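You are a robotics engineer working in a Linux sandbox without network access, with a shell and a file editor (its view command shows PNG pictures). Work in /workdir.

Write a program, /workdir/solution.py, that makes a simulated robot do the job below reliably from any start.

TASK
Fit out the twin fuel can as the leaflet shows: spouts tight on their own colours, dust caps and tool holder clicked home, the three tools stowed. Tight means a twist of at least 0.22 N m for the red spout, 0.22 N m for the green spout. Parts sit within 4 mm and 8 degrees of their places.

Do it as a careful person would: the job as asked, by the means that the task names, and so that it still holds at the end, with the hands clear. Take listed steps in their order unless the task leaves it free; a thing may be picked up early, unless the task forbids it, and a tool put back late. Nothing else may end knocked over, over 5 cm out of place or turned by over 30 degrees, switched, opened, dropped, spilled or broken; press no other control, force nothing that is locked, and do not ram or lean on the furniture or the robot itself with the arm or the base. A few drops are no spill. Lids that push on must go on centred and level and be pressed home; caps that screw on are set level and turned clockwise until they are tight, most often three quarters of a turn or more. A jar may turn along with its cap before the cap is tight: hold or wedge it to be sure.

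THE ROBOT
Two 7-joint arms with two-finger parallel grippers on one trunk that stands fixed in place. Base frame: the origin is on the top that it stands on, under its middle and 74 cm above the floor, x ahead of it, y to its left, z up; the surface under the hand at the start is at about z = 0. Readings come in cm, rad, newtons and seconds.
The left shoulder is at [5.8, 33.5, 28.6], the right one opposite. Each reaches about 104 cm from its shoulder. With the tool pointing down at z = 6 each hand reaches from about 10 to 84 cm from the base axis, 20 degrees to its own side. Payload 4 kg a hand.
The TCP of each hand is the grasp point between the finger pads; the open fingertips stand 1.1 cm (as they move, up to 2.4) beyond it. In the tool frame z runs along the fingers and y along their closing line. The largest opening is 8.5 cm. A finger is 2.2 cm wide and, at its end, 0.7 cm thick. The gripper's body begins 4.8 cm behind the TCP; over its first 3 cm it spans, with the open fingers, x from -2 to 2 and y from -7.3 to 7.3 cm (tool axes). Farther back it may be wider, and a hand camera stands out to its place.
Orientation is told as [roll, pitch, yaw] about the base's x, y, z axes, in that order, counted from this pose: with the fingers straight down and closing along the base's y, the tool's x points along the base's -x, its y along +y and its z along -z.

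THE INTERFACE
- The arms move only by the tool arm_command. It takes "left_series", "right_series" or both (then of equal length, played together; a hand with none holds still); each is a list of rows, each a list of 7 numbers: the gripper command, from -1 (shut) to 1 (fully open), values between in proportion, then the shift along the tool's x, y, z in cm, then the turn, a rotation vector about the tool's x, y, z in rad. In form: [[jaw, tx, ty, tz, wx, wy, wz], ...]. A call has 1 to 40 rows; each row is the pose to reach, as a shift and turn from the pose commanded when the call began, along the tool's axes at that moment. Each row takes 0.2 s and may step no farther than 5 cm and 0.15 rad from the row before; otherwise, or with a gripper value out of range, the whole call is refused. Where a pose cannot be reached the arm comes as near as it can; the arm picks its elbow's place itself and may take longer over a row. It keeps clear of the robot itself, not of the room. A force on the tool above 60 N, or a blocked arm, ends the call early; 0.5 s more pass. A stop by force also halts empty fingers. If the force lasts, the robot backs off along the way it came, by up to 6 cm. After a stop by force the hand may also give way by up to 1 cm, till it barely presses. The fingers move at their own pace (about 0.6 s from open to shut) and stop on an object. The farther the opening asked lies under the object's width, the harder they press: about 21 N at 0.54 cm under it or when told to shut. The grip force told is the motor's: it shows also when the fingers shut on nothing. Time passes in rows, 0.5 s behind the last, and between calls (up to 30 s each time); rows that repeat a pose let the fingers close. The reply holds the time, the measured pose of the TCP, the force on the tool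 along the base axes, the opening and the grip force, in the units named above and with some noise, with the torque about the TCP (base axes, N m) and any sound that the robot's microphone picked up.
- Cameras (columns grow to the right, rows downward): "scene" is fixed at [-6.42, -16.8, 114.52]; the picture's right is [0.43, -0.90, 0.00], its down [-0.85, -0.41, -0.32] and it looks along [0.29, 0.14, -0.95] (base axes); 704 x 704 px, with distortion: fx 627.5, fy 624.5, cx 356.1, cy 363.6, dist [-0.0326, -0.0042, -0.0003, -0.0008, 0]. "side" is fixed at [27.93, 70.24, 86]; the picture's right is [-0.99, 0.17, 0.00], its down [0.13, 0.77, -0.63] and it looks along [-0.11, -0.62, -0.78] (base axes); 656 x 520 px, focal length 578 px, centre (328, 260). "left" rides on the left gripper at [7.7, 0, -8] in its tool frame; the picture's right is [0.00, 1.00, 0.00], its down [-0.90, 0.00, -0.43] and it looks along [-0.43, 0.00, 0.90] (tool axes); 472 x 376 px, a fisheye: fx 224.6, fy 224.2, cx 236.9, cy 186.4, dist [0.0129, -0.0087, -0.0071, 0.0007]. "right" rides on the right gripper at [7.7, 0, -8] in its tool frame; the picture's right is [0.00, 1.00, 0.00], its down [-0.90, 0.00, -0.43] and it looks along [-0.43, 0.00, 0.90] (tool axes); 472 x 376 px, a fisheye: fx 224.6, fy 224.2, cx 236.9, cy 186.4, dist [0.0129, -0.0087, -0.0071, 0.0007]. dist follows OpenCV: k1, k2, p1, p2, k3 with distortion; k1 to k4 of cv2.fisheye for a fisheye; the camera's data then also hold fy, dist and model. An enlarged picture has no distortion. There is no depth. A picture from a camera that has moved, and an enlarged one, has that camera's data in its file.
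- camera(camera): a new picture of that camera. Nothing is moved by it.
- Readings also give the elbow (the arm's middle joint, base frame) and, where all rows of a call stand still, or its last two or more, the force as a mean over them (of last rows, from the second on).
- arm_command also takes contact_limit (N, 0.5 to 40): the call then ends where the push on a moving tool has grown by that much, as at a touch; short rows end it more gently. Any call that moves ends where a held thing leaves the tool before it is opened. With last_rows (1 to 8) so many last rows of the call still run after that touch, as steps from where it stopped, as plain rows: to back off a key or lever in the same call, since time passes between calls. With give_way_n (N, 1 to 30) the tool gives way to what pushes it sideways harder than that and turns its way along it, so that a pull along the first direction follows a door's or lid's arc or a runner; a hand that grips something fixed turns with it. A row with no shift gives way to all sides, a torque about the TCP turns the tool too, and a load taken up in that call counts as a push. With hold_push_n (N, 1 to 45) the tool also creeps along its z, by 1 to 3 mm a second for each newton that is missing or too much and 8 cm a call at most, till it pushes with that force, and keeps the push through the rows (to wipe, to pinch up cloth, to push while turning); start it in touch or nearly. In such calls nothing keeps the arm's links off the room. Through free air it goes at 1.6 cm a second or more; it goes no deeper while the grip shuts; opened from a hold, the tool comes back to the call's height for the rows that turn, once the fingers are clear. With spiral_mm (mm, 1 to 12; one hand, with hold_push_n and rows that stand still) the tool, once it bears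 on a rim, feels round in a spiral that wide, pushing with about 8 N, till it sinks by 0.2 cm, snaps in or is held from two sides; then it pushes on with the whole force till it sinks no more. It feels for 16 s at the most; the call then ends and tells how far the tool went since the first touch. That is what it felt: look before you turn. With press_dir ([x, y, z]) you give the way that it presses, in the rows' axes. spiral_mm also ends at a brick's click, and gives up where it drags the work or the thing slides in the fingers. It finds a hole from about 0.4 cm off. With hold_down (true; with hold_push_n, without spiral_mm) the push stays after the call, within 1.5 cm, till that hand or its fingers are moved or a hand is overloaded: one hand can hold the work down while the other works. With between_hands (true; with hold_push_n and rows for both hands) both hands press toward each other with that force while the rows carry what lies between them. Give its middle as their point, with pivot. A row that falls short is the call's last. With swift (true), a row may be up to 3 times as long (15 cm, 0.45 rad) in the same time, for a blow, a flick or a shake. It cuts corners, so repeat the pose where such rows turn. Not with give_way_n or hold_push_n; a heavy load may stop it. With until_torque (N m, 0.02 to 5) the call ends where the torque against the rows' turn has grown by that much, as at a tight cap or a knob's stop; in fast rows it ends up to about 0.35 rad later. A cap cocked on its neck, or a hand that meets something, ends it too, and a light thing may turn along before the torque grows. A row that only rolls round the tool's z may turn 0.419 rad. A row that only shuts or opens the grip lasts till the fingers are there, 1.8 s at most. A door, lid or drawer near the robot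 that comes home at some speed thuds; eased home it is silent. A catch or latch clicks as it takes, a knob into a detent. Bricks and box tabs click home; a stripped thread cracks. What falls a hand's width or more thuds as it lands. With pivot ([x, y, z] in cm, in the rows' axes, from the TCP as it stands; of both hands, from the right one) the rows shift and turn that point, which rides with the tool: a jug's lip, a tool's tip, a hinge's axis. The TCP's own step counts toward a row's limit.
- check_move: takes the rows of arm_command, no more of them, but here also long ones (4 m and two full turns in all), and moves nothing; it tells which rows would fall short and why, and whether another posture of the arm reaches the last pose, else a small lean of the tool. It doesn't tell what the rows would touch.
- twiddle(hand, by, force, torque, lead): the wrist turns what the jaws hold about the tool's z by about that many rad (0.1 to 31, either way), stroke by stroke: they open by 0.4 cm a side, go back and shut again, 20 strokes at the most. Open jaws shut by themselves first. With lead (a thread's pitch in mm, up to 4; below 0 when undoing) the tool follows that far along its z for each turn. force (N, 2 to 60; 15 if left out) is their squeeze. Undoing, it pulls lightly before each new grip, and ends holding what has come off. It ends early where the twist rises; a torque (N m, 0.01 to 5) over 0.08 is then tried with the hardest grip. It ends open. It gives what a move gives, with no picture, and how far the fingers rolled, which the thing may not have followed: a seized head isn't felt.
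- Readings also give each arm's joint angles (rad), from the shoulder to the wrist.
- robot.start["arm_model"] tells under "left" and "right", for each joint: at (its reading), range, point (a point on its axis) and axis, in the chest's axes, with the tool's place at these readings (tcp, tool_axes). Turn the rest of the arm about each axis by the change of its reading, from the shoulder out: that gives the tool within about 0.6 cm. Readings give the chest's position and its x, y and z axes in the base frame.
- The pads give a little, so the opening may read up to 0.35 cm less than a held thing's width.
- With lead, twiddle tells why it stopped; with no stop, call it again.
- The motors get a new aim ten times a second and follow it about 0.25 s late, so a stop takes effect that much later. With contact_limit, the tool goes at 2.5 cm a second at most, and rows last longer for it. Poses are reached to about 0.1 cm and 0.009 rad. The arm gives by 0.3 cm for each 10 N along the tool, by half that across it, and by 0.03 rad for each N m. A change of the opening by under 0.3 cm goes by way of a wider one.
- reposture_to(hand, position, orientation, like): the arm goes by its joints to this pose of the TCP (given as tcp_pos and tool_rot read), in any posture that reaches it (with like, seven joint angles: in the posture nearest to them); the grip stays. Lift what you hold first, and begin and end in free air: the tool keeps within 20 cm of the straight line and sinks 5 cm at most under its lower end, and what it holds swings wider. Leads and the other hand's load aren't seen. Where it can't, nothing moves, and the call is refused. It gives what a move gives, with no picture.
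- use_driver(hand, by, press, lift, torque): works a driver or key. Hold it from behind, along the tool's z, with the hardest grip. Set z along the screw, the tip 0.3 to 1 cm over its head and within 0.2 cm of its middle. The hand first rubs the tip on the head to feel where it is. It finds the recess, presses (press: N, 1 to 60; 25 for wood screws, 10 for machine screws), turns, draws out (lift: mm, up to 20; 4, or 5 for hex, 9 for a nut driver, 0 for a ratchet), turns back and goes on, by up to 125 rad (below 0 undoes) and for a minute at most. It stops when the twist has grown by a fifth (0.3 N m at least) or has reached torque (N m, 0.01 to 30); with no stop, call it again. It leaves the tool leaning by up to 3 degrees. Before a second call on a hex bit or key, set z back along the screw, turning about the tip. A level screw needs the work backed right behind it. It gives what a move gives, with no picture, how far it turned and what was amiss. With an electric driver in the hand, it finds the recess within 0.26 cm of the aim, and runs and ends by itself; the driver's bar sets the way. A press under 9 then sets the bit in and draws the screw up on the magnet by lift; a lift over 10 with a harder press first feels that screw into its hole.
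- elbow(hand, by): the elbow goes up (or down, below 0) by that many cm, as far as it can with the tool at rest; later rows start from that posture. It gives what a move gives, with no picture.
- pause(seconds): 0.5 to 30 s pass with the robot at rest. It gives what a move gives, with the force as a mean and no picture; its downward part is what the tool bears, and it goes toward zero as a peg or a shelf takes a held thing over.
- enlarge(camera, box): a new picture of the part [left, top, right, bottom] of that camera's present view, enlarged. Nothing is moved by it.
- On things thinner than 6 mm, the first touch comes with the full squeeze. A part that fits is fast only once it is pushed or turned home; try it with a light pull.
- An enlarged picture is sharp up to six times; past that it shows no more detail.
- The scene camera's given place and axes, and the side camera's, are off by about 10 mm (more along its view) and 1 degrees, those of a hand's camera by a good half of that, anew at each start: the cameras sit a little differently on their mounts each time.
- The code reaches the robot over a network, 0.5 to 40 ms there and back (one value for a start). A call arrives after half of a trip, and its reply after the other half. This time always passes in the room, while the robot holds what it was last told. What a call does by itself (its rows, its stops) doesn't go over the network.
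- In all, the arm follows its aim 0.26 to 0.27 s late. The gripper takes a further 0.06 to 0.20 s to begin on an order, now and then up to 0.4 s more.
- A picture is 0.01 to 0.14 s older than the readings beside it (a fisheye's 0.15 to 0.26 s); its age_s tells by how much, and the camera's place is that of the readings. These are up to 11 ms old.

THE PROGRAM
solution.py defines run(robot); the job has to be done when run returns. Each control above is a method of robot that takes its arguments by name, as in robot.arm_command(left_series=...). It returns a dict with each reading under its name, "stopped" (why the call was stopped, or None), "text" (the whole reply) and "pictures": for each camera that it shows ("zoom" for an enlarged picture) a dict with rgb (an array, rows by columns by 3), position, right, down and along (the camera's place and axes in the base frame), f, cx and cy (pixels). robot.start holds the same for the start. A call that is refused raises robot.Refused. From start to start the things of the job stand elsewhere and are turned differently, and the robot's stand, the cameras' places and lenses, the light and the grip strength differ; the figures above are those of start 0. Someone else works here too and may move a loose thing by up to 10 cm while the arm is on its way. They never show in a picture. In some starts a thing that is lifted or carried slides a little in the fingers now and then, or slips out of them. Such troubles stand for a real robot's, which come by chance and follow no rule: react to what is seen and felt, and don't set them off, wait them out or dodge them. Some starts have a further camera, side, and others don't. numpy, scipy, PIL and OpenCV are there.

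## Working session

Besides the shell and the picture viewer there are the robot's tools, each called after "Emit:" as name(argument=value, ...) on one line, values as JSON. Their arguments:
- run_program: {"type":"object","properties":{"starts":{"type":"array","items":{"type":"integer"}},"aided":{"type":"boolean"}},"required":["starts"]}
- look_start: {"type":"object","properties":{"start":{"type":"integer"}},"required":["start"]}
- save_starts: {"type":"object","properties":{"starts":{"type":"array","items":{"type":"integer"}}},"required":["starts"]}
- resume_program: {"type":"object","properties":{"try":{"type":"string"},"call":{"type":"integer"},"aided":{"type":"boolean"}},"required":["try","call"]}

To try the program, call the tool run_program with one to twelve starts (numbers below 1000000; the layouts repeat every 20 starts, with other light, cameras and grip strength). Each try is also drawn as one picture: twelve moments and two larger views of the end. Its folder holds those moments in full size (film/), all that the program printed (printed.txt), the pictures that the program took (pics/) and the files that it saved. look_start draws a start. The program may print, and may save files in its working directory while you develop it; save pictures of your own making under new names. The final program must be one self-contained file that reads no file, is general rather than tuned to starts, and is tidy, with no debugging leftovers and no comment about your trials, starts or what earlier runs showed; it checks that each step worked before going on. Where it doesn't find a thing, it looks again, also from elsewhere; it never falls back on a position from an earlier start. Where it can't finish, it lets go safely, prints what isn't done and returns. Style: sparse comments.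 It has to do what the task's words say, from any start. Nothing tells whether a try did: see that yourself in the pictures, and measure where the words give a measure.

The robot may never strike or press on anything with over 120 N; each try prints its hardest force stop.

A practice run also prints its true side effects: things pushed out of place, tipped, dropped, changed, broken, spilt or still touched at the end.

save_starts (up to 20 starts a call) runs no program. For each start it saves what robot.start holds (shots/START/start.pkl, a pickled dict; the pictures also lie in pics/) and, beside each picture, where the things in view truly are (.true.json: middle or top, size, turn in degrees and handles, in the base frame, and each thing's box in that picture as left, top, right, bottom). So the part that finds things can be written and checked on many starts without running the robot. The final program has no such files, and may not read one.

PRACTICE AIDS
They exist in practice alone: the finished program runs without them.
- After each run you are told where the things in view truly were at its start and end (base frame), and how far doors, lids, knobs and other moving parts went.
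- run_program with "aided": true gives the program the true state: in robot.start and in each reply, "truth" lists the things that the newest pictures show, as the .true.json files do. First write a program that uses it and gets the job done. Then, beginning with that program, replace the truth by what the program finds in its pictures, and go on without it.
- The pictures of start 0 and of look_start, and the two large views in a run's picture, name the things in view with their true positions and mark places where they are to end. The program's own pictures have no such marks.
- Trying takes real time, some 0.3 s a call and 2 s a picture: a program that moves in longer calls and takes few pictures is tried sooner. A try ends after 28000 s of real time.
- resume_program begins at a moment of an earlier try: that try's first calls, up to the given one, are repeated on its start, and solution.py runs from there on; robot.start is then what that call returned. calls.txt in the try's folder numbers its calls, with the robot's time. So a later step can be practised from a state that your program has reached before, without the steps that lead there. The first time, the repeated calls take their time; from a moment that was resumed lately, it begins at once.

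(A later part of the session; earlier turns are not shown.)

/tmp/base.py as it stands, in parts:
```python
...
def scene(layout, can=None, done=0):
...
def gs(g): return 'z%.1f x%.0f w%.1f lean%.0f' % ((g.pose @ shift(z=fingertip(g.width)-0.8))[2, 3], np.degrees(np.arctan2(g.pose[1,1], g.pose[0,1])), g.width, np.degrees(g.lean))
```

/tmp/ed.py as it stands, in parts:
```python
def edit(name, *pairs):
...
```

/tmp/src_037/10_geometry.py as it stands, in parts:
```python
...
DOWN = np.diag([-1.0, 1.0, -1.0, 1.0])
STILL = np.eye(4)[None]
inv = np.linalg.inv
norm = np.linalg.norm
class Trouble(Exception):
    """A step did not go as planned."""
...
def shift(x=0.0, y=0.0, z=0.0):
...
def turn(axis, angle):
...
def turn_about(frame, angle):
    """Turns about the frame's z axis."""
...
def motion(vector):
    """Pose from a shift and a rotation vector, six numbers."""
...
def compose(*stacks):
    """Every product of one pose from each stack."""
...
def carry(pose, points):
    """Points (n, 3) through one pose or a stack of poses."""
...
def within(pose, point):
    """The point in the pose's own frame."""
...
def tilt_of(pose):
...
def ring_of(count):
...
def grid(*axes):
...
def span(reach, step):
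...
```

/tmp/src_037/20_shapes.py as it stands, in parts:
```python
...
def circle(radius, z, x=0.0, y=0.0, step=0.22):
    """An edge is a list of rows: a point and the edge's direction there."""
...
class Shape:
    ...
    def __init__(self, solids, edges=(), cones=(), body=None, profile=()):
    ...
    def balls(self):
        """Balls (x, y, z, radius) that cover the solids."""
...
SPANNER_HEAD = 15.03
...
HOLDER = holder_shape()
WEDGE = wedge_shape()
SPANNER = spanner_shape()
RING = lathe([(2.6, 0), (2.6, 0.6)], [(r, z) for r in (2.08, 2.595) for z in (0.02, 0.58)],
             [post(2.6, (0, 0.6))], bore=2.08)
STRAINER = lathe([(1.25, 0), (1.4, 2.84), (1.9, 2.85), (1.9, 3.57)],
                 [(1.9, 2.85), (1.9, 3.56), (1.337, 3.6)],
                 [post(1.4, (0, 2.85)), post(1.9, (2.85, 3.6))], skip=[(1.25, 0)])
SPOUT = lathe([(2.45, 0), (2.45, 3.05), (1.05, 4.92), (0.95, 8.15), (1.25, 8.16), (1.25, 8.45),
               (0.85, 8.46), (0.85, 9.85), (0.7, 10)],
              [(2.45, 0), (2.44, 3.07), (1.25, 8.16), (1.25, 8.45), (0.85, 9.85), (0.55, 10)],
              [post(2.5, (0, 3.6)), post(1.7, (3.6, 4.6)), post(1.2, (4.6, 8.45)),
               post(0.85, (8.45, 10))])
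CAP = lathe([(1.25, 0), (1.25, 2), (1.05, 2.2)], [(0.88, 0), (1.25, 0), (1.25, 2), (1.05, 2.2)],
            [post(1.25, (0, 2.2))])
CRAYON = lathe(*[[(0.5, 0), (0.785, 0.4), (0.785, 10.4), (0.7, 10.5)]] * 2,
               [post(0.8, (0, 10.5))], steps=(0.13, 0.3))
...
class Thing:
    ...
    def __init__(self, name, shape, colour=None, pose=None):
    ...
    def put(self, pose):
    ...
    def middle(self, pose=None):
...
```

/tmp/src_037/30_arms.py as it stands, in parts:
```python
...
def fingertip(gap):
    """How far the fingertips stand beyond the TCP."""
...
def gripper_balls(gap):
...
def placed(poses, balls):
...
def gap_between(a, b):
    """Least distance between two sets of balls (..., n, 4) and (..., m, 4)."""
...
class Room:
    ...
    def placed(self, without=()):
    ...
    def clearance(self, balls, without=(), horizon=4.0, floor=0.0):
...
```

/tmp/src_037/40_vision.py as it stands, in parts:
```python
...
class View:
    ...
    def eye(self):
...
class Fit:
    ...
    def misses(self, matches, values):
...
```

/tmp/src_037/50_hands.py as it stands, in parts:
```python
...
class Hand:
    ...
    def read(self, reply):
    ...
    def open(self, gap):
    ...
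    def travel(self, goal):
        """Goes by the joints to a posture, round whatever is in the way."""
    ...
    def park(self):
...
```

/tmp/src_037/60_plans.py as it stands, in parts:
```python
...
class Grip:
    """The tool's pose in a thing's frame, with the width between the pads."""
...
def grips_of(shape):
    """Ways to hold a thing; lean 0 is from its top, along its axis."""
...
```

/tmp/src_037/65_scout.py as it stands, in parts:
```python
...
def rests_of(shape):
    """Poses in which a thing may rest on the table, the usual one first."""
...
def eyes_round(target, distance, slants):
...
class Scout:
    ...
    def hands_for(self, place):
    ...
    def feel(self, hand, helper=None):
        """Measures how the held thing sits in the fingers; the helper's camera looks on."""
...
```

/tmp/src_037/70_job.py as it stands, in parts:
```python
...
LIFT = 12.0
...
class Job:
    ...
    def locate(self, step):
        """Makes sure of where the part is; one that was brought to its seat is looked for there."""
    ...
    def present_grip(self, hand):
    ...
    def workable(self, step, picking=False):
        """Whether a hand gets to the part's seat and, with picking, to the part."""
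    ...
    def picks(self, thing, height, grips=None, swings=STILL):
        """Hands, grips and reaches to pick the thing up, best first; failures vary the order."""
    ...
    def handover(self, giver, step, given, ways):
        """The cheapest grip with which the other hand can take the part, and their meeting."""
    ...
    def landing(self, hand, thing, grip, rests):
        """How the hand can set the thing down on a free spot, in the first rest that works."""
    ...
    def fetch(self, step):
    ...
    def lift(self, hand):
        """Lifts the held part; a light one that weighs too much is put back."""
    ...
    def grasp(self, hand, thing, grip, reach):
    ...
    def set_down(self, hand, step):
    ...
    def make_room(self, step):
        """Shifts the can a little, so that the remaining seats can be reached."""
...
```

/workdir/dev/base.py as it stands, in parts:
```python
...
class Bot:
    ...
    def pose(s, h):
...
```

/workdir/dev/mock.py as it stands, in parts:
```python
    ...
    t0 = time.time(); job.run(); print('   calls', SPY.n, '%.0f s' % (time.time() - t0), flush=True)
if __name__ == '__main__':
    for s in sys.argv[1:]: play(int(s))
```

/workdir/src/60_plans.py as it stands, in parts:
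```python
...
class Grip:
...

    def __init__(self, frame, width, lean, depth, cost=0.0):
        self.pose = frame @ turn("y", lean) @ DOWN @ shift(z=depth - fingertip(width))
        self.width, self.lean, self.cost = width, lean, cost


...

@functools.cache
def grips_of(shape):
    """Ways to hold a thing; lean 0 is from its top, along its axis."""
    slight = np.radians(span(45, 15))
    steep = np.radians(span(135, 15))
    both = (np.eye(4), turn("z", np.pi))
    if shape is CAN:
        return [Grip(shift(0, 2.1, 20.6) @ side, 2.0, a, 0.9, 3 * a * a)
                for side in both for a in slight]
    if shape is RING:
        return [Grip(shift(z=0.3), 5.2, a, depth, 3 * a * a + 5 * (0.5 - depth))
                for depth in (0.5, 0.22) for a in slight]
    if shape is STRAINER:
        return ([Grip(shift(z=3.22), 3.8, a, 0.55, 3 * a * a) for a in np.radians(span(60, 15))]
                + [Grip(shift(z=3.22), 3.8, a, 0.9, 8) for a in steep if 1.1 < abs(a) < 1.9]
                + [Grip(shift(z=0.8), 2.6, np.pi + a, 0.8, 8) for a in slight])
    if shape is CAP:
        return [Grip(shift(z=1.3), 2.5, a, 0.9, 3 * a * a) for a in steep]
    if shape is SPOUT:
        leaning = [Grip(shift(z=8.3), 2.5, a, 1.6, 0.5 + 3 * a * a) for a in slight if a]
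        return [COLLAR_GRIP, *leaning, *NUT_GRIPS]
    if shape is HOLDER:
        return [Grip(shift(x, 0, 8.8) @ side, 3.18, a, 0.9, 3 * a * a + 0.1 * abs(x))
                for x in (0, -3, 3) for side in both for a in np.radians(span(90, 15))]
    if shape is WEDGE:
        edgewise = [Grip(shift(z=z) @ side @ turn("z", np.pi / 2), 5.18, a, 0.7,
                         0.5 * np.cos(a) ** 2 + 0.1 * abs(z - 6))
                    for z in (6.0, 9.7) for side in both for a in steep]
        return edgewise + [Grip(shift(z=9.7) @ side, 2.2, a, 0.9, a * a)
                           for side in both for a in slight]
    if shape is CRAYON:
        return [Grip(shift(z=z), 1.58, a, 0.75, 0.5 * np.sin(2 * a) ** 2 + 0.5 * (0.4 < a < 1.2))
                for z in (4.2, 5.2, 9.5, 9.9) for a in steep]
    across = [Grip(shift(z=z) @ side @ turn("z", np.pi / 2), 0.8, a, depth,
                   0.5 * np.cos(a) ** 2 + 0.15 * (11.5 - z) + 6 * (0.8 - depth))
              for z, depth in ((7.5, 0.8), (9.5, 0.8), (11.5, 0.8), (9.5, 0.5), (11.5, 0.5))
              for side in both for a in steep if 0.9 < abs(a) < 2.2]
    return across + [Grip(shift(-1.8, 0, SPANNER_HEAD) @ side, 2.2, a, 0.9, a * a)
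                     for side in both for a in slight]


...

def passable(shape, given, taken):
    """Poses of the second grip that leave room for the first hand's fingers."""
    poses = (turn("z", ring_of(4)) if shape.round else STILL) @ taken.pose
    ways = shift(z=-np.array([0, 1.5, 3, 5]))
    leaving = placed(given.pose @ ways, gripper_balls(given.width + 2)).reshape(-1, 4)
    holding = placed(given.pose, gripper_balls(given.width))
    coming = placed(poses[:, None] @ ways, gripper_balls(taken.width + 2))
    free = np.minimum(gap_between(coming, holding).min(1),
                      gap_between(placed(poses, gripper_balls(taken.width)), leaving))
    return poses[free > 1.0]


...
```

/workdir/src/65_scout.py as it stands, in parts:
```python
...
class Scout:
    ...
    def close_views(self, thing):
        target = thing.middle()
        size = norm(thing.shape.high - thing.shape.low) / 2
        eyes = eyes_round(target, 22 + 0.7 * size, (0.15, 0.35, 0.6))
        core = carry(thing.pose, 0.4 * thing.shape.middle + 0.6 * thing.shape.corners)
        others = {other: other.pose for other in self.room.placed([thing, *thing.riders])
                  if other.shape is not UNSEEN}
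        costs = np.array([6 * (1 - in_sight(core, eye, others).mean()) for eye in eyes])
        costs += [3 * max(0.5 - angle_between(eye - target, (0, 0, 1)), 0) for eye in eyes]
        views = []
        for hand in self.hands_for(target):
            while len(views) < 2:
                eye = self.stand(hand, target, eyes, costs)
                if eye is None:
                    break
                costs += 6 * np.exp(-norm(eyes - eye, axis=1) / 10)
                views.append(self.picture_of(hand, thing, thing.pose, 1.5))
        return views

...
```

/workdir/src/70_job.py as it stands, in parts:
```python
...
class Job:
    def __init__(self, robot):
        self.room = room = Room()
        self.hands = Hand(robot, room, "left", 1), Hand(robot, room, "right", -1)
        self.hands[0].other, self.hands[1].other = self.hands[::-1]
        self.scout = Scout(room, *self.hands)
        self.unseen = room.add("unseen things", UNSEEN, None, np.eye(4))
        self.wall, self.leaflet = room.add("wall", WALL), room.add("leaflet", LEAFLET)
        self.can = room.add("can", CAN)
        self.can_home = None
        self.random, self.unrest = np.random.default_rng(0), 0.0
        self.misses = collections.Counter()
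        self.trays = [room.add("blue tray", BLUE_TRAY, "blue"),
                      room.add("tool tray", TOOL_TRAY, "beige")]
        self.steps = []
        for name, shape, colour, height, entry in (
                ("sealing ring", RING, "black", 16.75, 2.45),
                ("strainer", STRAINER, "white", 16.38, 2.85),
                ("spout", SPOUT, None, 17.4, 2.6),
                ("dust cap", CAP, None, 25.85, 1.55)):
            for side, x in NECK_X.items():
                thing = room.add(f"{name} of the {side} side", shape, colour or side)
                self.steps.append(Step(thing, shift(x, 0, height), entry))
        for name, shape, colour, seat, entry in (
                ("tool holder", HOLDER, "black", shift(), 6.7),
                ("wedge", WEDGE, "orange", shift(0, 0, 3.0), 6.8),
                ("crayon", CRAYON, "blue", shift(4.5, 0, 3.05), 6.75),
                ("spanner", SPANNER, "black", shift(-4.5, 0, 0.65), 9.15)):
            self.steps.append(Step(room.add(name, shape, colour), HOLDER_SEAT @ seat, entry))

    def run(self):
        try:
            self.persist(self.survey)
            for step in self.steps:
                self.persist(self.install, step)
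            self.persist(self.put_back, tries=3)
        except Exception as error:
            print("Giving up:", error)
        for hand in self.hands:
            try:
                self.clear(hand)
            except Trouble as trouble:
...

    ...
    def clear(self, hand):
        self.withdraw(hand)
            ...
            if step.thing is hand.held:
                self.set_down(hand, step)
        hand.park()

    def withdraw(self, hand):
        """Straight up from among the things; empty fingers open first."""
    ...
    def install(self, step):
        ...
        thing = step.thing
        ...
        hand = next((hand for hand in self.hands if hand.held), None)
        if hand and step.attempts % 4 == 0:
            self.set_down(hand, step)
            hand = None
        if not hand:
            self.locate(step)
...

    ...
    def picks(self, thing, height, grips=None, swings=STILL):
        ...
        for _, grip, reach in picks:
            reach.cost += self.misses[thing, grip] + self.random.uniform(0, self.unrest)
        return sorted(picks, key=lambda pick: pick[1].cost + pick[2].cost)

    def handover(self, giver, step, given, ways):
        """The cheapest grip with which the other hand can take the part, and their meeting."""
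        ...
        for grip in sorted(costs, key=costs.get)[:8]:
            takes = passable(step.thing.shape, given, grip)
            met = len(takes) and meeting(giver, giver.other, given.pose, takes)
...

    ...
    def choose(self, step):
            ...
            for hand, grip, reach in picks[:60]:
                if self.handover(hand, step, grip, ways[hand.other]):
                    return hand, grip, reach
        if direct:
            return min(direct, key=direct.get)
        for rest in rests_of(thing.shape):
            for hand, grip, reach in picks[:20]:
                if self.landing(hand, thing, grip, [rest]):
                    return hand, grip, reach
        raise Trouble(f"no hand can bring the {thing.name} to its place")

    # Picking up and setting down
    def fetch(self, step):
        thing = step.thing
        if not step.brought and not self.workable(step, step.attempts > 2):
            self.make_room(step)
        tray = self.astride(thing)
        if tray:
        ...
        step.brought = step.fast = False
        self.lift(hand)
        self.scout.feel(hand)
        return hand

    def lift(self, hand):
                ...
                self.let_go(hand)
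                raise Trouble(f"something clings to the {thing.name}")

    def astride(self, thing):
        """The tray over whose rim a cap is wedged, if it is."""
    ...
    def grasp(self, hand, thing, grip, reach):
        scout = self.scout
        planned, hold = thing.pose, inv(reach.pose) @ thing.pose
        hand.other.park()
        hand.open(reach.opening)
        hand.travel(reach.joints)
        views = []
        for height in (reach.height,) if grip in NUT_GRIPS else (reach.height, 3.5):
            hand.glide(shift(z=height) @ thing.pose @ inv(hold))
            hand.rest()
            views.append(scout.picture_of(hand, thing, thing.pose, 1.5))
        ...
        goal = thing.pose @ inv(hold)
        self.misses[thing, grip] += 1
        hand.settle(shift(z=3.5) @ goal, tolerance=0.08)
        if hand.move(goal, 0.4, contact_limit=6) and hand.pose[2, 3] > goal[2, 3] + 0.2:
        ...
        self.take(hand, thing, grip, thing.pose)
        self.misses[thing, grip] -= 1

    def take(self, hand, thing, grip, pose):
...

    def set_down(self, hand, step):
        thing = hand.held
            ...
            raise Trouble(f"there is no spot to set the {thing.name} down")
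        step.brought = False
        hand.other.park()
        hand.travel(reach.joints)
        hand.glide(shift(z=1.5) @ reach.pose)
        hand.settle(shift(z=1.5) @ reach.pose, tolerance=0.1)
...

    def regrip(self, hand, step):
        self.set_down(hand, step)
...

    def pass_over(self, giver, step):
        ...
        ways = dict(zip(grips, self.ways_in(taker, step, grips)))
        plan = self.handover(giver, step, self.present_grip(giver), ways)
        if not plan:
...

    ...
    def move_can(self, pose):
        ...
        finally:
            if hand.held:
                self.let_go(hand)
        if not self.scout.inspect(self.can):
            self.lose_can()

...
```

```bash
cd /workdir; export OMP_NUM_THREADS=1 OPENBLAS_NUM_THREADS=1; cat > /tmp/a.py <<'E'
exec(open('/tmp/base.py').read())
def free_of(shape, given, taken):
    poses = (turn("z", ring_of(4)) if shape.round else STILL) @ taken.pose
    ways = shift(z=-np.array([0, 1.5, 3, 5]))
    leaving = placed(given.pose @ ways, gripper_balls(given.width + 2)).reshape(-1, 4)
    holding = placed(given.pose, gripper_balls(given.width))
    coming = placed(poses[:, None] @ ways, gripper_balls(taken.width + 2))
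    return np.minimum(gap_between(coming, holding).min(1), gap_between(placed(poses, gripper_balls(taken.width)), leaving)).max()
for shape in (SPANNER, WEDGE, CRAYON):
    G = grips_of(shape)
    tops = [g for g in G if abs(g.lean) < 0.8 and (g.pose @ shift(z=fingertip(g.width)-0.8))[2, 3] > 9 and g.width < 3][:7 if shape is not CRAYON else 14]
    print([gs(t) for t in tops])
    for g in G:
        if abs(abs(g.lean) - np.pi/2) < 0.3 and g.pose[1,1] + g.pose[0,1] > -0.5 : print(gs(g), np.array([free_of(shape, g, t) for t in tops]))
E
python /tmp/a.py
```

```text
['z15.0 x90 w2.2 lean-45', 'z14.9 x90 w2.2 lean-30', 'z14.9 x90 w2.2 lean-15', 'z14.9 x90 w2.2 lean0', 'z14.9 x90 w2.2 lean15', 'z14.9 x90 w2.2 lean30', 'z15.0 x90 w2.2 lean45']
z7.5 x-0 w0.8 lean-105 [5.27 5.34 5.47 5.61 5.46 5.33 5.27]
z7.5 x-0 w0.8 lean-90 [4.64 4.75 4.91 5.   4.83 4.69 4.6 ]
z7.5 x-0 w0.8 lean-75 [3.72 3.84 3.97 3.94 3.67 3.38 3.1 ]
z7.5 x-0 w0.8 lean75 [2.47 1.8  1.18 0.68 0.36 0.29 0.49]
z7.5 x-0 w0.8 lean90 [4.64 4.47 4.19 3.92 3.68 3.48 3.34]
z7.5 x-0 w0.8 lean105 [5.27 5.34 5.47 5.61 5.46 5.33 5.27]
z9.5 x-0 w0.8 lean-105 [3.34 3.41 3.55 3.67 3.54 3.4  3.33]
z9.5 x-0 w0.8 lean-90 [2.7  2.82 2.98 3.04 2.87 2.74 2.65]
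z9.5 x-0 w0.8 lean-75 [1.78 1.91 2.08 2.11 1.94 1.8  1.72]
z9.5 x-0 w0.8 lean75 [ 1.78  1.91  1.03  0.1  -0.34 -0.13  0.66]
z9.5 x-0 w0.8 lean90 [2.7  2.82 2.98 3.04 2.87 2.74 2.65]
z9.5 x-0 w0.8 lean105 [3.34 3.41 3.55 3.67 3.54 3.4  3.33]
z11.5 x-0 w0.8 lean-105 [1.47 1.52 1.65 1.79 1.72 1.59 1.5 ]
z11.5 x-0 w0.8 lean-90 [0.88 1.02 1.15 1.15 0.99 0.86 0.79]
z11.5 x-0 w0.8 lean-75 [ 0.02  0.18  0.25  0.21  0.06 -0.07 -0.13]
z11.5 x-0 w0.8 lean75 [ 0.02  0.18  0.25 -0.44 -0.93 -0.18 -0.13]
z11.5 x-0 w0.8 lean90 [0.88 1.02 1.15 1.15 0.99 0.86 0.79]
z11.5 x-0 w0.8 lean105 [1.47 1.52 1.65 1.79 1.72 1.59 1.5 ]
z9.4 x-0 w0.8 lean-105 [3.4  3.45 3.58 3.74 3.64 3.5  3.41]
z9.5 x-0 w0.8 lean-90 [2.79 2.91 3.07 3.12 2.96 2.82 2.74]
z9.6 x-0 w0.8 lean-75 [1.79 1.91 2.08 2.1  1.94 1.8  1.72]
z9.6 x-0 w0.8 lean75 [ 1.79  1.91  1.22  0.33 -0.08  0.13  0.9 ]
z9.5 x-0 w0.8 lean90 [2.79 2.91 3.07 3.12 2.96 2.82 2.74]
z9.4 x-0 w0.8 lean105 [3.4  3.45 3.58 3.74 3.64 3.5  3.41]
z11.4 x-0 w0.8 lean-105 [1.44 1.5  1.63 1.77 1.74 1.57 1.47]
z11.5 x-0 w0.8 lean-90 [1.04 1.16 1.29 1.29 1.14 1.02 0.95]
z11.6 x-0 w0.8 lean-75 [ 0.14  0.28  0.34  0.29  0.17  0.05 -0.  ]
z11.6 x-0 w0.8 lean75 [ 0.14  0.28  0.34 -0.21 -0.66  0.05 -0.  ]
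z11.5 x-0 w0.8 lean90 [1.04 1.16 1.29 1.29 1.14 1.02 0.95]
z11.4 x-0 w0.8 lean105 [1.44 1.5  1.63 1.77 1.74 1.57 1.47]
['z9.6 x90 w2.2 lean-45', 'z9.6 x90 w2.2 lean-30', 'z9.6 x90 w2.2 lean-15', 'z9.6 x90 w2.2 lean0', 'z9.6 x90 w2.2 lean15', 'z9.6 x90 w2.2 lean30', 'z9.6 x90 w2.2 lean45']
z6.0 x-0 w5.2 lean-105 [3.19 3.18 3.17 3.22 3.17 3.18 3.19]
z6.0 x-0 w5.2 lean-90 [2.47 2.58 2.57 2.58 2.57 2.58 2.47]
z6.0 x-0 w5.2 lean-75 [1.78 1.97 1.87 1.79 1.87 1.97 1.78]
z6.0 x-0 w5.2 lean75 [ 1.78  0.84 -0.42 -1.02 -0.42  0.84  1.78]
z6.0 x-0 w5.2 lean90 [2.47 2.58 2.4  2.23 2.4  2.58 2.47]
z6.0 x-0 w5.2 lean105 [3.19 3.18 3.17 3.22 3.17 3.18 3.19]
z9.7 x-0 w5.2 lean-105 [0.09 0.96 1.46 1.54 1.46 0.96 0.09]
z9.7 x-0 w5.2 lean-90 [-0.81  0.09  0.98  1.52  0.98  0.09 -0.81]
z9.7 x-0 w5.2 lean-75 [-1.54 -0.66  0.29  0.64  0.29 -0.66 -1.54]
z9.7 x-0 w5.2 lean75 [-1.54 -0.66 -0.3  -1.48 -0.3  -0.66 -1.54]
z9.7 x-0 w5.2 lean90 [-0.81  0.09  0.98  1.17  0.98  0.09 -0.81]
z9.7 x-0 w5.2 lean105 [0.09 0.96 1.46 1.54 1.46 0.96 0.09]
['z9.5 x90 w1.6 lean-45', 'z9.5 x90 w1.6 lean-30', 'z9.5 x90 w1.6 lean-15', 'z9.5 x90 w1.6 lean0', 'z9.5 x90 w1.6 lean15', 'z9.5 x90 w1.6 lean30', 'z9.5 x90 w1.6 lean45', 'z9.9 x90 w1.6 lean-45', 'z9.9 x90 w1.6 lean-30', 'z9.9 x90 w1.6 lean-15', 'z9.9 x90 w1.6 lean0', 'z9.9 x90 w1.6 lean15', 'z9.9 x90 w1.6 lean30', 'z9.9 x90 w1.6 lean45']
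z4.2 x90 w1.6 lean-105 [3.63 3.62 3.68 3.8  3.68 3.62 3.63 3.98 3.98 4.05 4.17 4.05 3.98 3.98]
z4.2 x90 w1.6 lean-90 [3.22 3.3  3.44 3.59 3.44 3.3  3.22 3.61 3.69 3.83 3.99 3.83 3.69 3.61]
z4.2 x90 w1.6 lean-75 [3.11 3.04 2.87 2.74 2.87 3.04 3.11 3.42 3.37 3.2  3.06 3.2  3.37 3.42]
z4.2 x90 w1.6 lean75 [3.11 3.04 2.87 2.43 2.86 3.04 3.11 3.42 3.37 3.2  2.74 3.2  3.37 3.42]
z4.2 x90 w1.6 lean90 [3.22 3.3  3.44 3.59 3.44 3.3  3.22 3.61 3.69 3.83 3.99 3.83 3.69 3.61]
z4.2 x90 w1.6 lean105 [3.63 3.62 3.68 3.8  3.68 3.62 3.63 3.98 3.98 4.05 4.17 4.05 3.98 3.98]
z5.2 x90 w1.6 lean-105 [2.73 2.77 2.8  2.9  2.8  2.77 2.73 3.1  3.1  3.15 3.25 3.15 3.1  3.1 ]
z5.2 x90 w1.6 lean-90 [2.25 2.35 2.48 2.61 2.48 2.35 2.25 2.64 2.73 2.86 3.   2.86 2.73 2.64]
z5.2 x90 w1.6 lean-75 [2.16 2.25 2.1  2.   2.1  2.25 2.16 2.54 2.55 2.4  2.28 2.4  2.55 2.54]
z5.2 x90 w1.6 lean75 [2.16 2.25 2.1  1.69 1.99 2.25 2.16 2.54 2.55 2.4  1.98 2.34 2.55 2.54]
z5.2 x90 w1.6 lean90 [2.25 2.35 2.48 2.61 2.48 2.35 2.25 2.64 2.73 2.86 3.   2.86 2.73 2.64]
z5.2 x90 w1.6 lean105 [2.73 2.77 2.8  2.9  2.8  2.77 2.73 3.1  3.1  3.15 3.25 3.15 3.1  3.1 ]
z9.5 x90 w1.6 lean-105 [-0.31 -0.28 -0.32 -0.26 -0.32 -0.28 -0.31 -0.34 -0.23 -0.2  -0.24 -0.2  -0.23 -0.34]
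z9.5 x90 w1.6 lean-90 [-0.28 -0.32 -0.35 -0.29 -0.33 -0.32 -0.28 -0.36 -0.34 -0.31 -0.21 -0.31 -0.34 -0.36]
z9.5 x90 w1.6 lean-75 [-0.32 -0.35 -0.35 -0.25 -0.35 -0.35 -0.32 -0.33 -0.34 -0.36 -0.28 -0.34 -0.34 -0.33]
z9.5 x90 w1.6 lean75 [-0.32 -0.35 -0.35 -0.41 -0.58 -0.35 -0.32 -0.33 -0.34 -0.36 -0.35 -0.5  -0.34 -0.33]
z9.5 x90 w1.6 lean90 [-0.28 -0.32 -0.35 -0.29 -0.35 -0.32 -0.28 -0.36 -0.34 -0.31 -0.21 -0.31 -0.34 -0.36]
z9.5 x90 w1.6 lean105 [-0.31 -0.28 -0.32 -0.26 -0.32 -0.28 -0.31 -0.34 -0.23 -0.2  -0.24 -0.2  -0.23 -0.34]
z9.9 x90 w1.6 lean-105 [-0.33 -0.35 -0.34 -0.29 -0.34 -0.33 -0.33 -0.31 -0.28 -0.32 -0.26 -0.32 -0.28 -0.31]
z9.9 x90 w1.6 lean-90 [-0.36 -0.36 -0.34 -0.25 -0.33 -0.36 -0.36 -0.28 -0.32 -0.35 -0.29 -0.33 -0.32 -0.28]
z9.9 x90 w1.6 lean-75 [-0.35 -0.33 -0.3  -0.3  -0.3  -0.33 -0.35 -0.32 -0.35 -0.35 -0.25 -0.35 -0.35 -0.32]
z9.9 x90 w1.6 lean75 [-0.35 -0.33 -0.3  -0.46 -0.8  -0.33 -0.35 -0.32 -0.35 -0.35 -0.41 -0.58 -0.35 -0.32]
z9.9 x90 w1.6 lean90 [-0.36 -0.36 -0.34 -0.25 -0.34 -0.36 -0.36 -0.28 -0.32 -0.35 -0.29 -0.35 -0.32 -0.28]
z9.9 x90 w1.6 lean105 [-0.33 -0.35 -0.35 -0.29 -0.34 -0.35 -0.33 -0.31 -0.28 -0.32 -0.26 -0.32 -0.28 -0.31]
```

```bash
cd /workdir; export OMP_NUM_THREADS=1 OPENBLAS_NUM_THREADS=1; cat > dev/moved.py <<'E'
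"""how often can a part that someone has moved be picked?"""
exec(open('/tmp/base.py').read())
from scipy.optimize import linprog
def surface(shape):
    if shape is WEDGE:
        x, z, s = grid(span(2.59, 0.259), np.linspace(0, 11, 45), [-1, 1]).T
        return np.c_[x, s * np.interp(z, (0, 8, 11), (0.14, 1.07, 1.07)), z], (0, 0, 6.8)
    if shape is CRAYON: return np.vstack([circle(0.785, z)[:, :3] for z in np.linspace(0.2, 10.4, 42)]), (0, 0, 5.3)
    if shape is SPANNER: return np.vstack([shape.outline, *(circle(0.38, z)[:, :3] for z in np.linspace(2, 14, 50))]), (-0.3, 0, 12)
    if shape is HOLDER:
        x, y = grid(span(6, 0.25), span(1.59, 0.265)).T; return np.c_[x, y, 0 * x], (0, 0.2, 4.5)
    r = {RING: 2.6, STRAINER: 1.25, SPOUT: 2.45, CAP: 1.25}[shape]
    return np.vstack([circle(r, 0)[:, :3], circle(r - 0.4, 0)[:, :3]]), shape.middle
def heights(job, pts):
    h = np.zeros(len(pts))
    for t in job.trays:
        if t.pose is None: continue
        l = carry(inv(t.pose), pts)
        for s in t.shape.solids:
            m = (np.abs(l[:, :2] - s[:2]) < s[3:5] + s[6]).all(1); h[m] = np.maximum(h[m], s[2] + s[5])
    return h
def settle(job, thing, pose):
    pts, com = surface(thing.shape)
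    for _ in range(6):
        p = carry(pose, pts); c = carry(pose, np.array([com], float))[0]; d = p - c
        lim = 1e-6 if thing.shape is CRAYON else 0.1
        ax = pose[:3, 2] if thing.shape is CRAYON else np.array([1., 0, 0]); ax = np.r_[ax[:2], 0] / norm(ax[:2]); ay = np.cross([0, 0, 1], ax)
        A = -np.c_[np.ones(len(p)), np.cross(ax, d)[:, 2], np.cross(ay, d)[:, 2]]
        r = linprog([1, 0, 0], A_ub=A, b_ub=p[:, 2] - heights(job, p), bounds=[(-9, 9), (-lim, lim), (-0.1, 0.1)])
        pose = shift(z=r.x[0]) @ shift(*c) @ motion(np.r_[0, 0, 0, r.x[1] * ax + r.x[2] * ay]) @ shift(*-c) @ pose
    p = carry(pose, pts)
    return shift(z=(heights(job, p) - p[:, 2]).max()) @ pose
def sample_case(seed, which):
    rng = np.random.default_rng(seed); k = int(rng.choice(which)); job = scene(int(rng.integers(20)), None, k); th = job.steps[k].thing
    if job.trays[0].pose is None: return None
    for _ in range(50):
        a = rng.uniform(0, 2 * np.pi); d = rng.uniform(3, 10); m = th.middle()
        pose = shift(d * np.cos(a), d * np.sin(a)) @ turn_about(shift(*m), [rng.normal(0, 0.2)])[0] @ th.pose
        if job.room.clearance(placed(pose, th.shape.balls()), [th, *job.trays], floor=-np.inf) > 0.3: break
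    else: return None
    th.put(settle(job, th, pose))
    if th.shape in (STRAINER, SPOUT, CAP, HOLDER) and tilt_of(th.pose) > 0.25: return None
    return job, job.steps[k]
def blockers(job, th):
    out = []
    for o in job.room.placed([th]):
        if norm(o.middle() - th.middle()) < 35 and o.seat is None:
            p = o.pose; o.put(None)
            if job.picks(th, LIFT): out.append(o.name)
            o.put(p)
    return out
if __name__ == '__main__':
    which = eval(sys.argv[1]); n = collections.Counter(); bad = collections.Counter()
    for seed in range(int(sys.argv[2]), int(sys.argv[3])):
        c = sample_case(seed, which)
        if not c: continue
        job, step = c; th = step.thing; key = th.name.split(' of')[0]; n[key] += 1
        if not job.picks(th, LIFT):
            bad[key] += 1; print(seed, th.name, th.middle(), 'tilt %.0f' % np.degrees(tilt_of(th.pose)), [within(t.pose, th.middle())[:2] for t in job.trays if norm(t.middle() - th.middle()) < 25], blockers(job, th), flush=True)
    print(n, bad)
E
(timeout 500 python dev/moved.py "[9,10,11]" 0 330 > /tmp/mv1.txt 2>&1 &) ; timeout 500 python dev/moved.py "list(range(9))" 1000 1500 > /tmp/mv2.txt 2>&1; sleep 20; cat /tmp/mv1.txt /tmp/mv2.txt
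```

```text
3 spanner [ 33.21 -13.8    0.65] tilt 88 [array([-15.7 ,  -3.39])] ['can']
17 spanner [ 31.16 -11.54   1.82] tilt 91 [array([-12.96,  -0.44])] ['can']
24 crayon [ 18.07 -37.54   2.29] tilt 103 [array([  2.81, -13.68])] ['tool tray']
31 crayon [ 36.62 -25.82   1.18] tilt 90 [array([-2.78, -0.08])] ['tool tray']
56 crayon [ 34.21 -33.65   1.18] tilt 90 [array([-0.85,  2.61])] ['tool tray']
67 spanner [37.2  -7.71  1.7 ] tilt 89 [array([-11.79,   0.6 ])] ['tool tray']
86 spanner [ 30.79 -11.06   1.08] tilt 82 [array([-13.44,  -0.81])] ['tool tray']
92 crayon [ 29.24 -22.2    1.18] tilt 90 [array([-2.3 , -2.36])] ['tool tray']
95 crayon [ 33.32 -32.07   1.18] tilt 90 [array([ 2.57, -3.28])] ['tool tray']
102 crayon [ 17.12 -36.13   2.15] tilt 101 [array([ 6.03, -9.78])] ['tool tray']
120 wedge [ 33.82 -25.73   1.97] tilt 76 [array([ 4.93, -2.48])] ['crayon']
124 spanner [ 24.68 -26.91   1.05] tilt 88 [array([ 2.51, -1.72])] ['tool tray']
128 spanner [ 26.65 -16.52   1.29] tilt 83 [array([-7.98, -9.95])] ['can', 'tool tray']
146 spanner [ 23.14 -13.35   1.53] tilt 86 [array([-11.15,  -8.46])] ['tool tray']
151 spanner [ 27.62 -14.86   1.82] tilt 90 [array([-13.08,  -9.21])] ['can']
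164 crayon [ 33.87 -21.03   1.8 ] tilt 83 [array([-8.47, -2.73])] ['spanner']
166 spanner [ 31.31 -20.54   0.94] tilt 83 [array([-13.96,  -0.29])] ['tool tray']
168 crayon [ 37.86 -17.59   1.18] tilt 90 [array([-1.91,  1.26])] ['tool tray']
177 spanner [ 29.92 -14.55   1.72] tilt 89 [array([-13.44,  -6.92])] ['can']
181 spanner [ 17.27 -20.67   2.35] tilt 92 [array([-3.73, -9.13])] []
199 crayon [ 26.64 -26.9    1.84] tilt 97 [array([ 2.4 , -9.96])] ['tool tray']
206 crayon [ 32.01 -23.26   1.18] tilt 90 [array([ 2.46, -4.29])] ['tool tray']
220 spanner [36.22 -5.27  0.65] tilt 88 [array([-15.53,  -0.08])] ['can']
222 crayon [ 22.09 -32.42   2.25] tilt 92 [array([ 7.92, -9.51])] ['tool tray']
242 spanner [ 36.6  -26.66   1.05] tilt 88 [array([-2.84,  0.  ])] ['tool tray']
246 spanner [29.08 -4.85  1.01] tilt 83 [array([-14.65,  -7.52])] []
1116 sealing ring of the green side [22.02 19.66  1.36] tilt 25 [array([  7.84, -14.58])] ['can', 'strainer of the red side']
1226 sealing ring of the red side [25.29 38.81  1.13] tilt 10 [array([ -1.31, -11.31])] ['blue tray']
1284 sealing ring of the green side [16.88 28.96  1.22] tilt 12 [array([-1.46, -9.72])] ['blue tray']
1299 sealing ring of the red side [25.33 35.62  0.7 ] tilt 0 [array([-2.62, -3.36])] ['blue tray']
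1307 sealing ring of the green side [14.47 20.44  0.3 ] tilt 0 [array([  2.06, -17.13])] []
```

```bash
cd /workdir; export OMP_NUM_THREADS=1 OPENBLAS_NUM_THREADS=1; (timeout 400 python dev/moved.py "[0,1]" 2000 2200 > /tmp/mv1.txt 2>&1 &) ; timeout 400 python dev/moved.py "[0,1]" 3000 3200 > /tmp/mv2.txt 2>&1; sleep 5; cat /tmp/mv1.txt /tmp/mv2.txt
```

```text
2002 sealing ring of the green side [35.08 31.44  0.7 ] tilt 0 [array([ 6.06, -1.52])] ['can', 'blue tray', 'dust cap of the green side']
2005 sealing ring of the red side [14.11 27.57  0.3 ] tilt 0 [array([ -5.07, -17.49])] []
2010 sealing ring of the green side [13.17 20.65  1.35] tilt 15 [array([  6.85, -13.43])] ['blue tray']
2020 sealing ring of the red side [18.69 30.89  0.3 ] tilt 0 [array([ -3.39, -17.91])] []
2027 sealing ring of the green side [17.9  31.85  1.42] tilt 16 [array([  1.85, -11.67])] ['blue tray']
2029 sealing ring of the red side [23.44 38.11  0.7 ] tilt 0 [array([-5.61, -3.16])] ['blue tray']
2035 sealing ring of the red side [19.98 33.89  1.13] tilt 10 [array([-6.39, -6.62])] ['blue tray', 'spout of the red side']
2047 sealing ring of the red side [18.86 29.83  0.3 ] tilt 0 [array([ -2.33, -17.74])] []
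2061 sealing ring of the red side [17.75 35.72  1.5 ] tilt 0 [array([-8.22, -8.85])] ['blue tray', 'spout of the red side']
2067 sealing ring of the green side [13.21 23.54  0.98] tilt 15 [array([ 10.49, -15.04])] ['spout of the red side']
2071 sealing ring of the red side [25.33 40.57  0.3 ] tilt 0 [array([-13.07, -11.27])] []
2076 sealing ring of the green side [18.54 23.42  0.3 ] tilt 0 [array([  4.08, -18.06])] []
2080 sealing ring of the green side [19.34 22.34  0.3 ] tilt 0 [array([  5.16, -17.26])] ['blue tray', 'strainer of the green side']
2101 sealing ring of the red side [18.28 34.4   0.3 ] tilt 0 [array([ -6.9 , -18.32])] []
2109 sealing ring of the red side [20.25 40.91  0.3 ] tilt 0 [array([-13.41,  -6.35])] []
2112 sealing ring of the red side [32.24 34.32  0.7 ] tilt 0 [array([-6.82, -4.36])] ['blue tray']
2115 sealing ring of the red side [17.83 32.64  0.3 ] tilt 0 [array([ -5.14, -18.77])] []
2123 sealing ring of the green side [19.42 16.08  1.06] tilt 17 [array([11.42, -7.18])] ['can', 'blue tray']
2131 sealing ring of the red side [12.19 40.8   0.3 ] tilt 0 [array([ -7.  , -17.54])] []
3069 sealing ring of the green side [22.27 32.67  0.7 ] tilt 0 [array([-0.17, -4.33])] ['blue tray']
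3082 sealing ring of the green side [29.53 40.04  1.13] tilt 10 [array([-2.54, -7.07])] ['blue tray']
3084 sealing ring of the green side [21.84 21.36  1.11] tilt 19 [array([11.14, -4.76])] ['can', 'blue tray']
3108 sealing ring of the red side [26.48 45.22  0.3 ] tilt 0 [array([-12.72, -10.12])] []
3109 sealing ring of the red side [27.68 35.64  0.7 ] tilt 0 [array([-3.14, -3.92])] ['blue tray']
3112 sealing ring of the red side [25.28 37.81  0.7 ] tilt 0 [array([-4.8 , -3.21])] ['blue tray']
3115 sealing ring of the red side [12.04 40.13  1.  ] tilt 16 [array([ -8.28, -16.2 ])] ['blue tray']
3116 sealing ring of the red side [20.68 33.87  1.13] tilt 10 [array([-6.37, -5.92])] ['blue tray']
3127 sealing ring of the red side [21.28 39.26  1.13] tilt 10 [array([-6.76, -5.32])] ['blue tray']
3141 sealing ring of the green side [24.89 26.99  0.7 ] tilt 0 [array([ 6.59, -4.59])] ['blue tray']
3143 sealing ring of the red side [21.04 47.86  0.3 ] tilt 0 [array([-14.21,  -8.81])] []
```

```bash
cd /workdir; cat /tmp/ed.py; cat > /tmp/e.py <<'E'
exec(open('/tmp/ed.py').read())
edit('60_plans',
('''    def __init__(self, frame, width, lean, depth, cost=0.0):
        self.pose = frame @ turn("y", lean) @ DOWN @ shift(z=depth - fingertip(width))
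''', '''    def __init__(self, frame, width, lean, depth, cost=0.0, aside=0.0):
        self.pose = frame @ turn("y", lean) @ DOWN @ shift(aside, 0, depth - fingertip(width))
'''),
('''@functools.cache
def grips_of(shape):
''', '''def low_grips(frames, width, upright, depth):
    """For a thing that lies flat: the fingertips' lowest corners go no deeper than this."""
    return [Grip(frame, width, lean + a, (depth - 0.3 * abs(np.sin(a))) / np.cos(a),
                 4 + 3 * a * a + 0.1 * number, 0.8 * np.sign(a))
            for number, frame in enumerate(frames) for lean in upright
            for a in np.radians(span(45, 15))]


@functools.cache
def grips_of(shape):
'''),
('''    both = (np.eye(4), turn("z", np.pi))
''', '''    both, level = turn("z", ring_of(2)), (np.pi / 2, -np.pi / 2)
'''),
('''        return [Grip(shift(z=0.3), 5.2, a, depth, 3 * a * a + 5 * (0.5 - depth))
                for depth in (0.5, 0.22) for a in slight]
''', '''        return [Grip(shift(z=0.3), 5.2, a, depth, 3 * a * a + 5 * (0.5 - depth))
                for depth in (0.5, 0.22) for a in slight] + low_grips(shift(z=[0.3]), 5.2, [0], 0.22)
'''),
('''        return edgewise + [Grip(shift(z=9.7) @ side, 2.2, a, 0.9, a * a)
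                           for side in both for a in slight]
''', '''        top = [Grip(shift(z=9.7) @ side, 2.2, a, 0.9, a * a) for side in both for a in slight]
        low = compose(shift(z=[6.0, 7.8, 9.7, 4.2, 3.0]), both @ turn("z", np.pi / 2))
        return edgewise + top + low_grips(low, 5.18, level, 0.4)
'''),
('''        return [Grip(shift(z=z), 1.58, a, 0.75, 0.5 * np.sin(2 * a) ** 2 + 0.5 * (0.4 < a < 1.2))
                for z in (4.2, 5.2, 9.5, 9.9) for a in steep]
''', '''        deep = [Grip(shift(z=z), 1.58, a, 0.75, 0.5 * np.sin(2 * a) ** 2 + 0.5 * (0.4 < a < 1.2))
                for z in (4.2, 5.2, 9.5, 9.9) for a in steep]
        return deep + low_grips(shift(z=[5.2, 4.0, 9.5, 6.5, 2.7, 8.0, 1.2]), 1.58, level, 0.55)
'''),
('''    return across + [Grip(shift(-1.8, 0, SPANNER_HEAD) @ side, 2.2, a, 0.9, a * a)
                     for side in both for a in slight]
''', '''    top = [Grip(shift(-1.8, 0, SPANNER_HEAD) @ side, 2.2, a, 0.9, a * a)
           for side in both for a in slight]
    low = compose(shift(z=[10.8, 9.0, 12.5, 7.0]), both @ turn("z", np.pi / 2))
    return across + top + low_grips(low, 0.8, level, 0.33)
'''),
('''def passable(shape, given, taken):''', '''def passable(shape, given, taken, margin):'''),
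('''    return poses[free > 1.0]''', '''    return poses[free > margin]'''),
)
edit('70_job',
('''        self.misses = collections.Counter()''', '''        self.uses = collections.Counter()'''),
('''self.misses[thing, grip] + self''', '''self.uses[thing, grip] + self'''),
('''        self.misses[thing, grip] += 1
''', ''),
('''        self.misses[thing, grip] -= 1
''', ''),
('''        planned, hold = thing.pose, inv(reach.pose) @ thing.pose
''', '''        planned, hold = thing.pose, inv(reach.pose) @ thing.pose
        self.uses[thing, grip] += 1
'''),
('''    def handover(self, giver, step, given, ways):''', '''    def handover(self, giver, step, given, ways, margin):'''),
('''passable(step.thing.shape, given, grip)''', '''passable(step.thing.shape, given, grip, margin)'''),
('''self.handover(hand, step, grip, ways[hand.other]):''', '''self.handover(hand, step, grip, ways[hand.other], 1.4):'''),
('''self.handover(giver, step, self.present_grip(giver), ways)''', '''self.handover(giver, step, self.present_grip(giver), ways, 0.7)'''),
('''        for step in self.steps:
            if step.thing is hand.held:
                self.set_down(hand, step)
        hand.park()
''', '''        if hand.held:
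            self.set_down(hand)
        hand.park()
'''),
('''        if hand and step.attempts % 4 == 0:
            self.set_down(hand, step)
            hand = None
''', '''        if hand and (hand.held is not thing or step.attempts % 4 == 0):
            self.set_down(hand)
            hand, step.brought = None, False
'''),
('''    def set_down(self, hand, step):''', '''    def set_down(self, hand):'''),
('''        step.brought = False
        hand.other.park()
        hand.travel(reach.joints)
''', '''        hand.other.park()
        hand.travel(reach.joints)
'''),
('''        self.set_down(hand, step)
        self.locate(step)
        return self.fetch(step)
''', '''        self.set_down(hand)
        step.brought = False
        self.locate(step)
        return self.fetch(step)
'''),
('''        if direct:
            return min(direct, key=direct.get)
        for rest in rests_of(thing.shape):
            for hand, grip, reach in picks[:20]:
                if self.landing(hand, thing, grip, [rest]):
                    return hand, grip, reach
        raise Trouble(f"no hand can bring the {thing.name} to its place")
''', '''        return min(direct, key=direct.get) if direct else self.pick_for_table(thing, picks)

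    def pick_for_table(self, thing, picks):
        for rest in rests_of(thing.shape):
            for hand, grip, reach in picks[:20]:
                if self.landing(hand, thing, grip, [rest]):
                    return hand, grip, reach
        raise Trouble(f"no hand can move the {thing.name}")

    def blocker(self, step):
        """The later step whose loose part keeps the fingers from this one, if there is one."""
        later = [other for other in self.steps[self.steps.index(step) + 1:]
                 if other.thing.pose is not None]
        later.sort(key=lambda other: norm(other.thing.middle() - step.thing.middle()))
        poses, found = {other: other.thing.pose for other in later[:3]}, None
        for other in poses:
            other.thing.put(None)
            if self.workable(step, True):
                found = other
                break
        for other, pose in poses.items():
            other.thing.put(pose)
        return found
'''),
('''        if not step.brought and not self.workable(step, step.attempts > 2):
            self.make_room(step)
''', '''        if not step.brought and not self.workable(step, step.attempts > 1):
            blocker = self.blocker(step)
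            if blocker and step.attempts % 4:
                self.set_aside(blocker)
            else:
                self.make_room(step)
'''),
('''    def regrip(self, hand, step):''', '''    def set_aside(self, step):
        self.locate(step)
        hand, grip, reach = self.pick_for_table(step.thing, self.picks(step.thing, LIFT))
        self.grasp(hand, step.thing, grip, reach)
        self.lift(hand)
        self.set_down(hand)

    def regrip(self, hand, step):'''),
('''        self.lift(hand)
        self.scout.feel(hand)
        return hand
''', '''        self.lift(hand)
        return hand
'''),
('''                raise Trouble(f"something clings to the {thing.name}")
''', '''                raise Trouble(f"something clings to the {thing.name}")
        self.scout.feel(hand)
'''),
)
edit('65_scout',
('''        eyes = eyes_round(target, 22 + 0.7 * size, (0.15, 0.35, 0.6))
''', '''        near = eyes_round(target, 22 + 0.7 * size, (0.15, 0.35, 0.6))
        eyes = np.vstack([near, eyes_round(target, 40, (0.15, 0.45))])
'''),
('''        views = []
        for hand in self.hands_for(target):
            while len(views) < 2:
''', '''        costs[len(near):] += 8
        views = []
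        for hand in self.hands_for(target):
            while len(views) < 2:
'''),
)
E
python /tmp/e.py; cat src/10_geometry.py | sed -n 1,110p
```

```text
def edit(name, *pairs):
    p = '/workdir/src/' + name; s = open(p).read()
    for a, b in pairs:
        assert s.count(a) == 1, (name, a, s.count(a))
        s = s.replace(a, b)
    open(p, 'w').write(s)
"""Fits out the twin fuel can in the leaflet's order: sealing rings, strainers,
spouts, dust caps, tool holder, tools. Lengths are in cm, poses are 4 x 4."""
import collections
import functools
import itertools

import cv2
import numpy as np
from scipy.ndimage import gaussian_filter1d
from scipy.spatial.transform import Rotation

DOWN = np.diag([-1.0, 1.0, -1.0, 1.0])
STILL = np.eye(4)[None]
inv = np.linalg.inv
norm = np.linalg.norm


class Trouble(Exception):
    """A step did not go as planned."""


class Refusal(Trouble):
    """The robot refused a call."""


class NoWay(Trouble):
    """An arm finds no free way to a posture."""


class Slipped(Trouble):
    """The thing is no longer in the fingers."""


# ---------------------------------------------------------------- geometry

def shift(x=0.0, y=0.0, z=0.0):
    x, y, z = np.broadcast_arrays(x, y, z)
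    pose = np.tile(np.eye(4), x.shape + (1, 1))
    pose[..., :3, 3] = np.stack([x, y, z], -1)
    return pose


def turn(axis, angle):
    angle = np.asarray(angle, float)
    i, j = {"x": (1, 2), "y": (2, 0), "z": (0, 1)}[axis]
    pose = np.tile(np.eye(4), angle.shape + (1, 1))
    pose[..., i, i] = pose[..., j, j] = np.cos(angle)
    pose[..., j, i] = np.sin(angle)
    pose[..., i, j] = -np.sin(angle)
    return pose


def turn_about(frame, angle):
    """Turns about the frame's z axis."""
    return frame @ turn("z", angle) @ inv(frame)


def motion(vector):
    """Pose from a shift and a rotation vector, six numbers."""
    vector = np.asarray(vector, float)
    pose = shift(vector[..., 0], vector[..., 1], vector[..., 2])
    rotation = Rotation.from_rotvec(vector[..., 3:].reshape(-1, 3)).as_matrix()
    pose[..., :3, :3] = rotation.reshape(vector.shape[:-1] + (3, 3))
    return pose


def vector_of(pose):
    return np.r_[pose[:3, 3], Rotation.from_matrix(pose[:3, :3]).as_rotvec()]


def compose(*stacks):
    """Every product of one pose from each stack."""
    return functools.reduce(lambda a, b: (a[:, None] @ b).reshape(-1, 4, 4), stacks)


def carry(pose, points):
    """Points (n, 3) through one pose or a stack of poses."""
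    return points @ np.swapaxes(pose[..., :3, :3], -1, -2) + pose[..., None, :3, 3]


def within(pose, point):
    """The point in the pose's own frame."""
    return carry(inv(pose), point[None])[0]


def angle_between(a, b):
    return np.arccos(np.clip(np.dot(a, b) / norm(a) / norm(b), -1, 1))


def tilt_of(pose):
    return np.arccos(np.clip(pose[2, 2], -1, 1))


def ring_of(count):
    return np.arange(count) * 2 * np.pi / count


def grid(*axes):
    return np.stack(np.meshgrid(*axes, indexing="ij"), -1).reshape(-1, len(axes))


def span(reach, step):
    count = int(round(reach / step))
    return np.arange(-count, count + 1) * step


def aligned(pose, goal):
    """The goal's place and z axis, reached from pose by the least turn."""
    axis = np.cross(pose[:3, 2], goal[:3, 2])
    angle = angle_between(pose[:3, 2], goal[:3, 2])Traceback (most recent call last):
  File "/tmp/e.py", line 2, in <module>
    edit('60_plans',
    ~~~~^^^^^^^^^^^^
    ('''    def __init__(self, frame, width, lean, depth, cost=0.0):
    ^^^^^^^^^^^^^^^^^^^^^^^^^^^^^^^^^^^^^^^^^^^^^^^^^^^^^^^^^^^^^^^^
    ...<45 lines>...
    ('''    return poses[free > 1.0]''', '''    return poses[free > margin]'''),
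    ^^^^^^^^^^^^^^^^^^^^^^^^^^^^^^^^^^^^^^^^^^^^^^^^^^^^^^^^^^^^^^^^^^^^^^^^^^^^
    )
    ^
  File "<string>", line 2, in edit
FileNotFoundError: [Errno 2] No such file or directory: '/workdir/src/60_plans'
```

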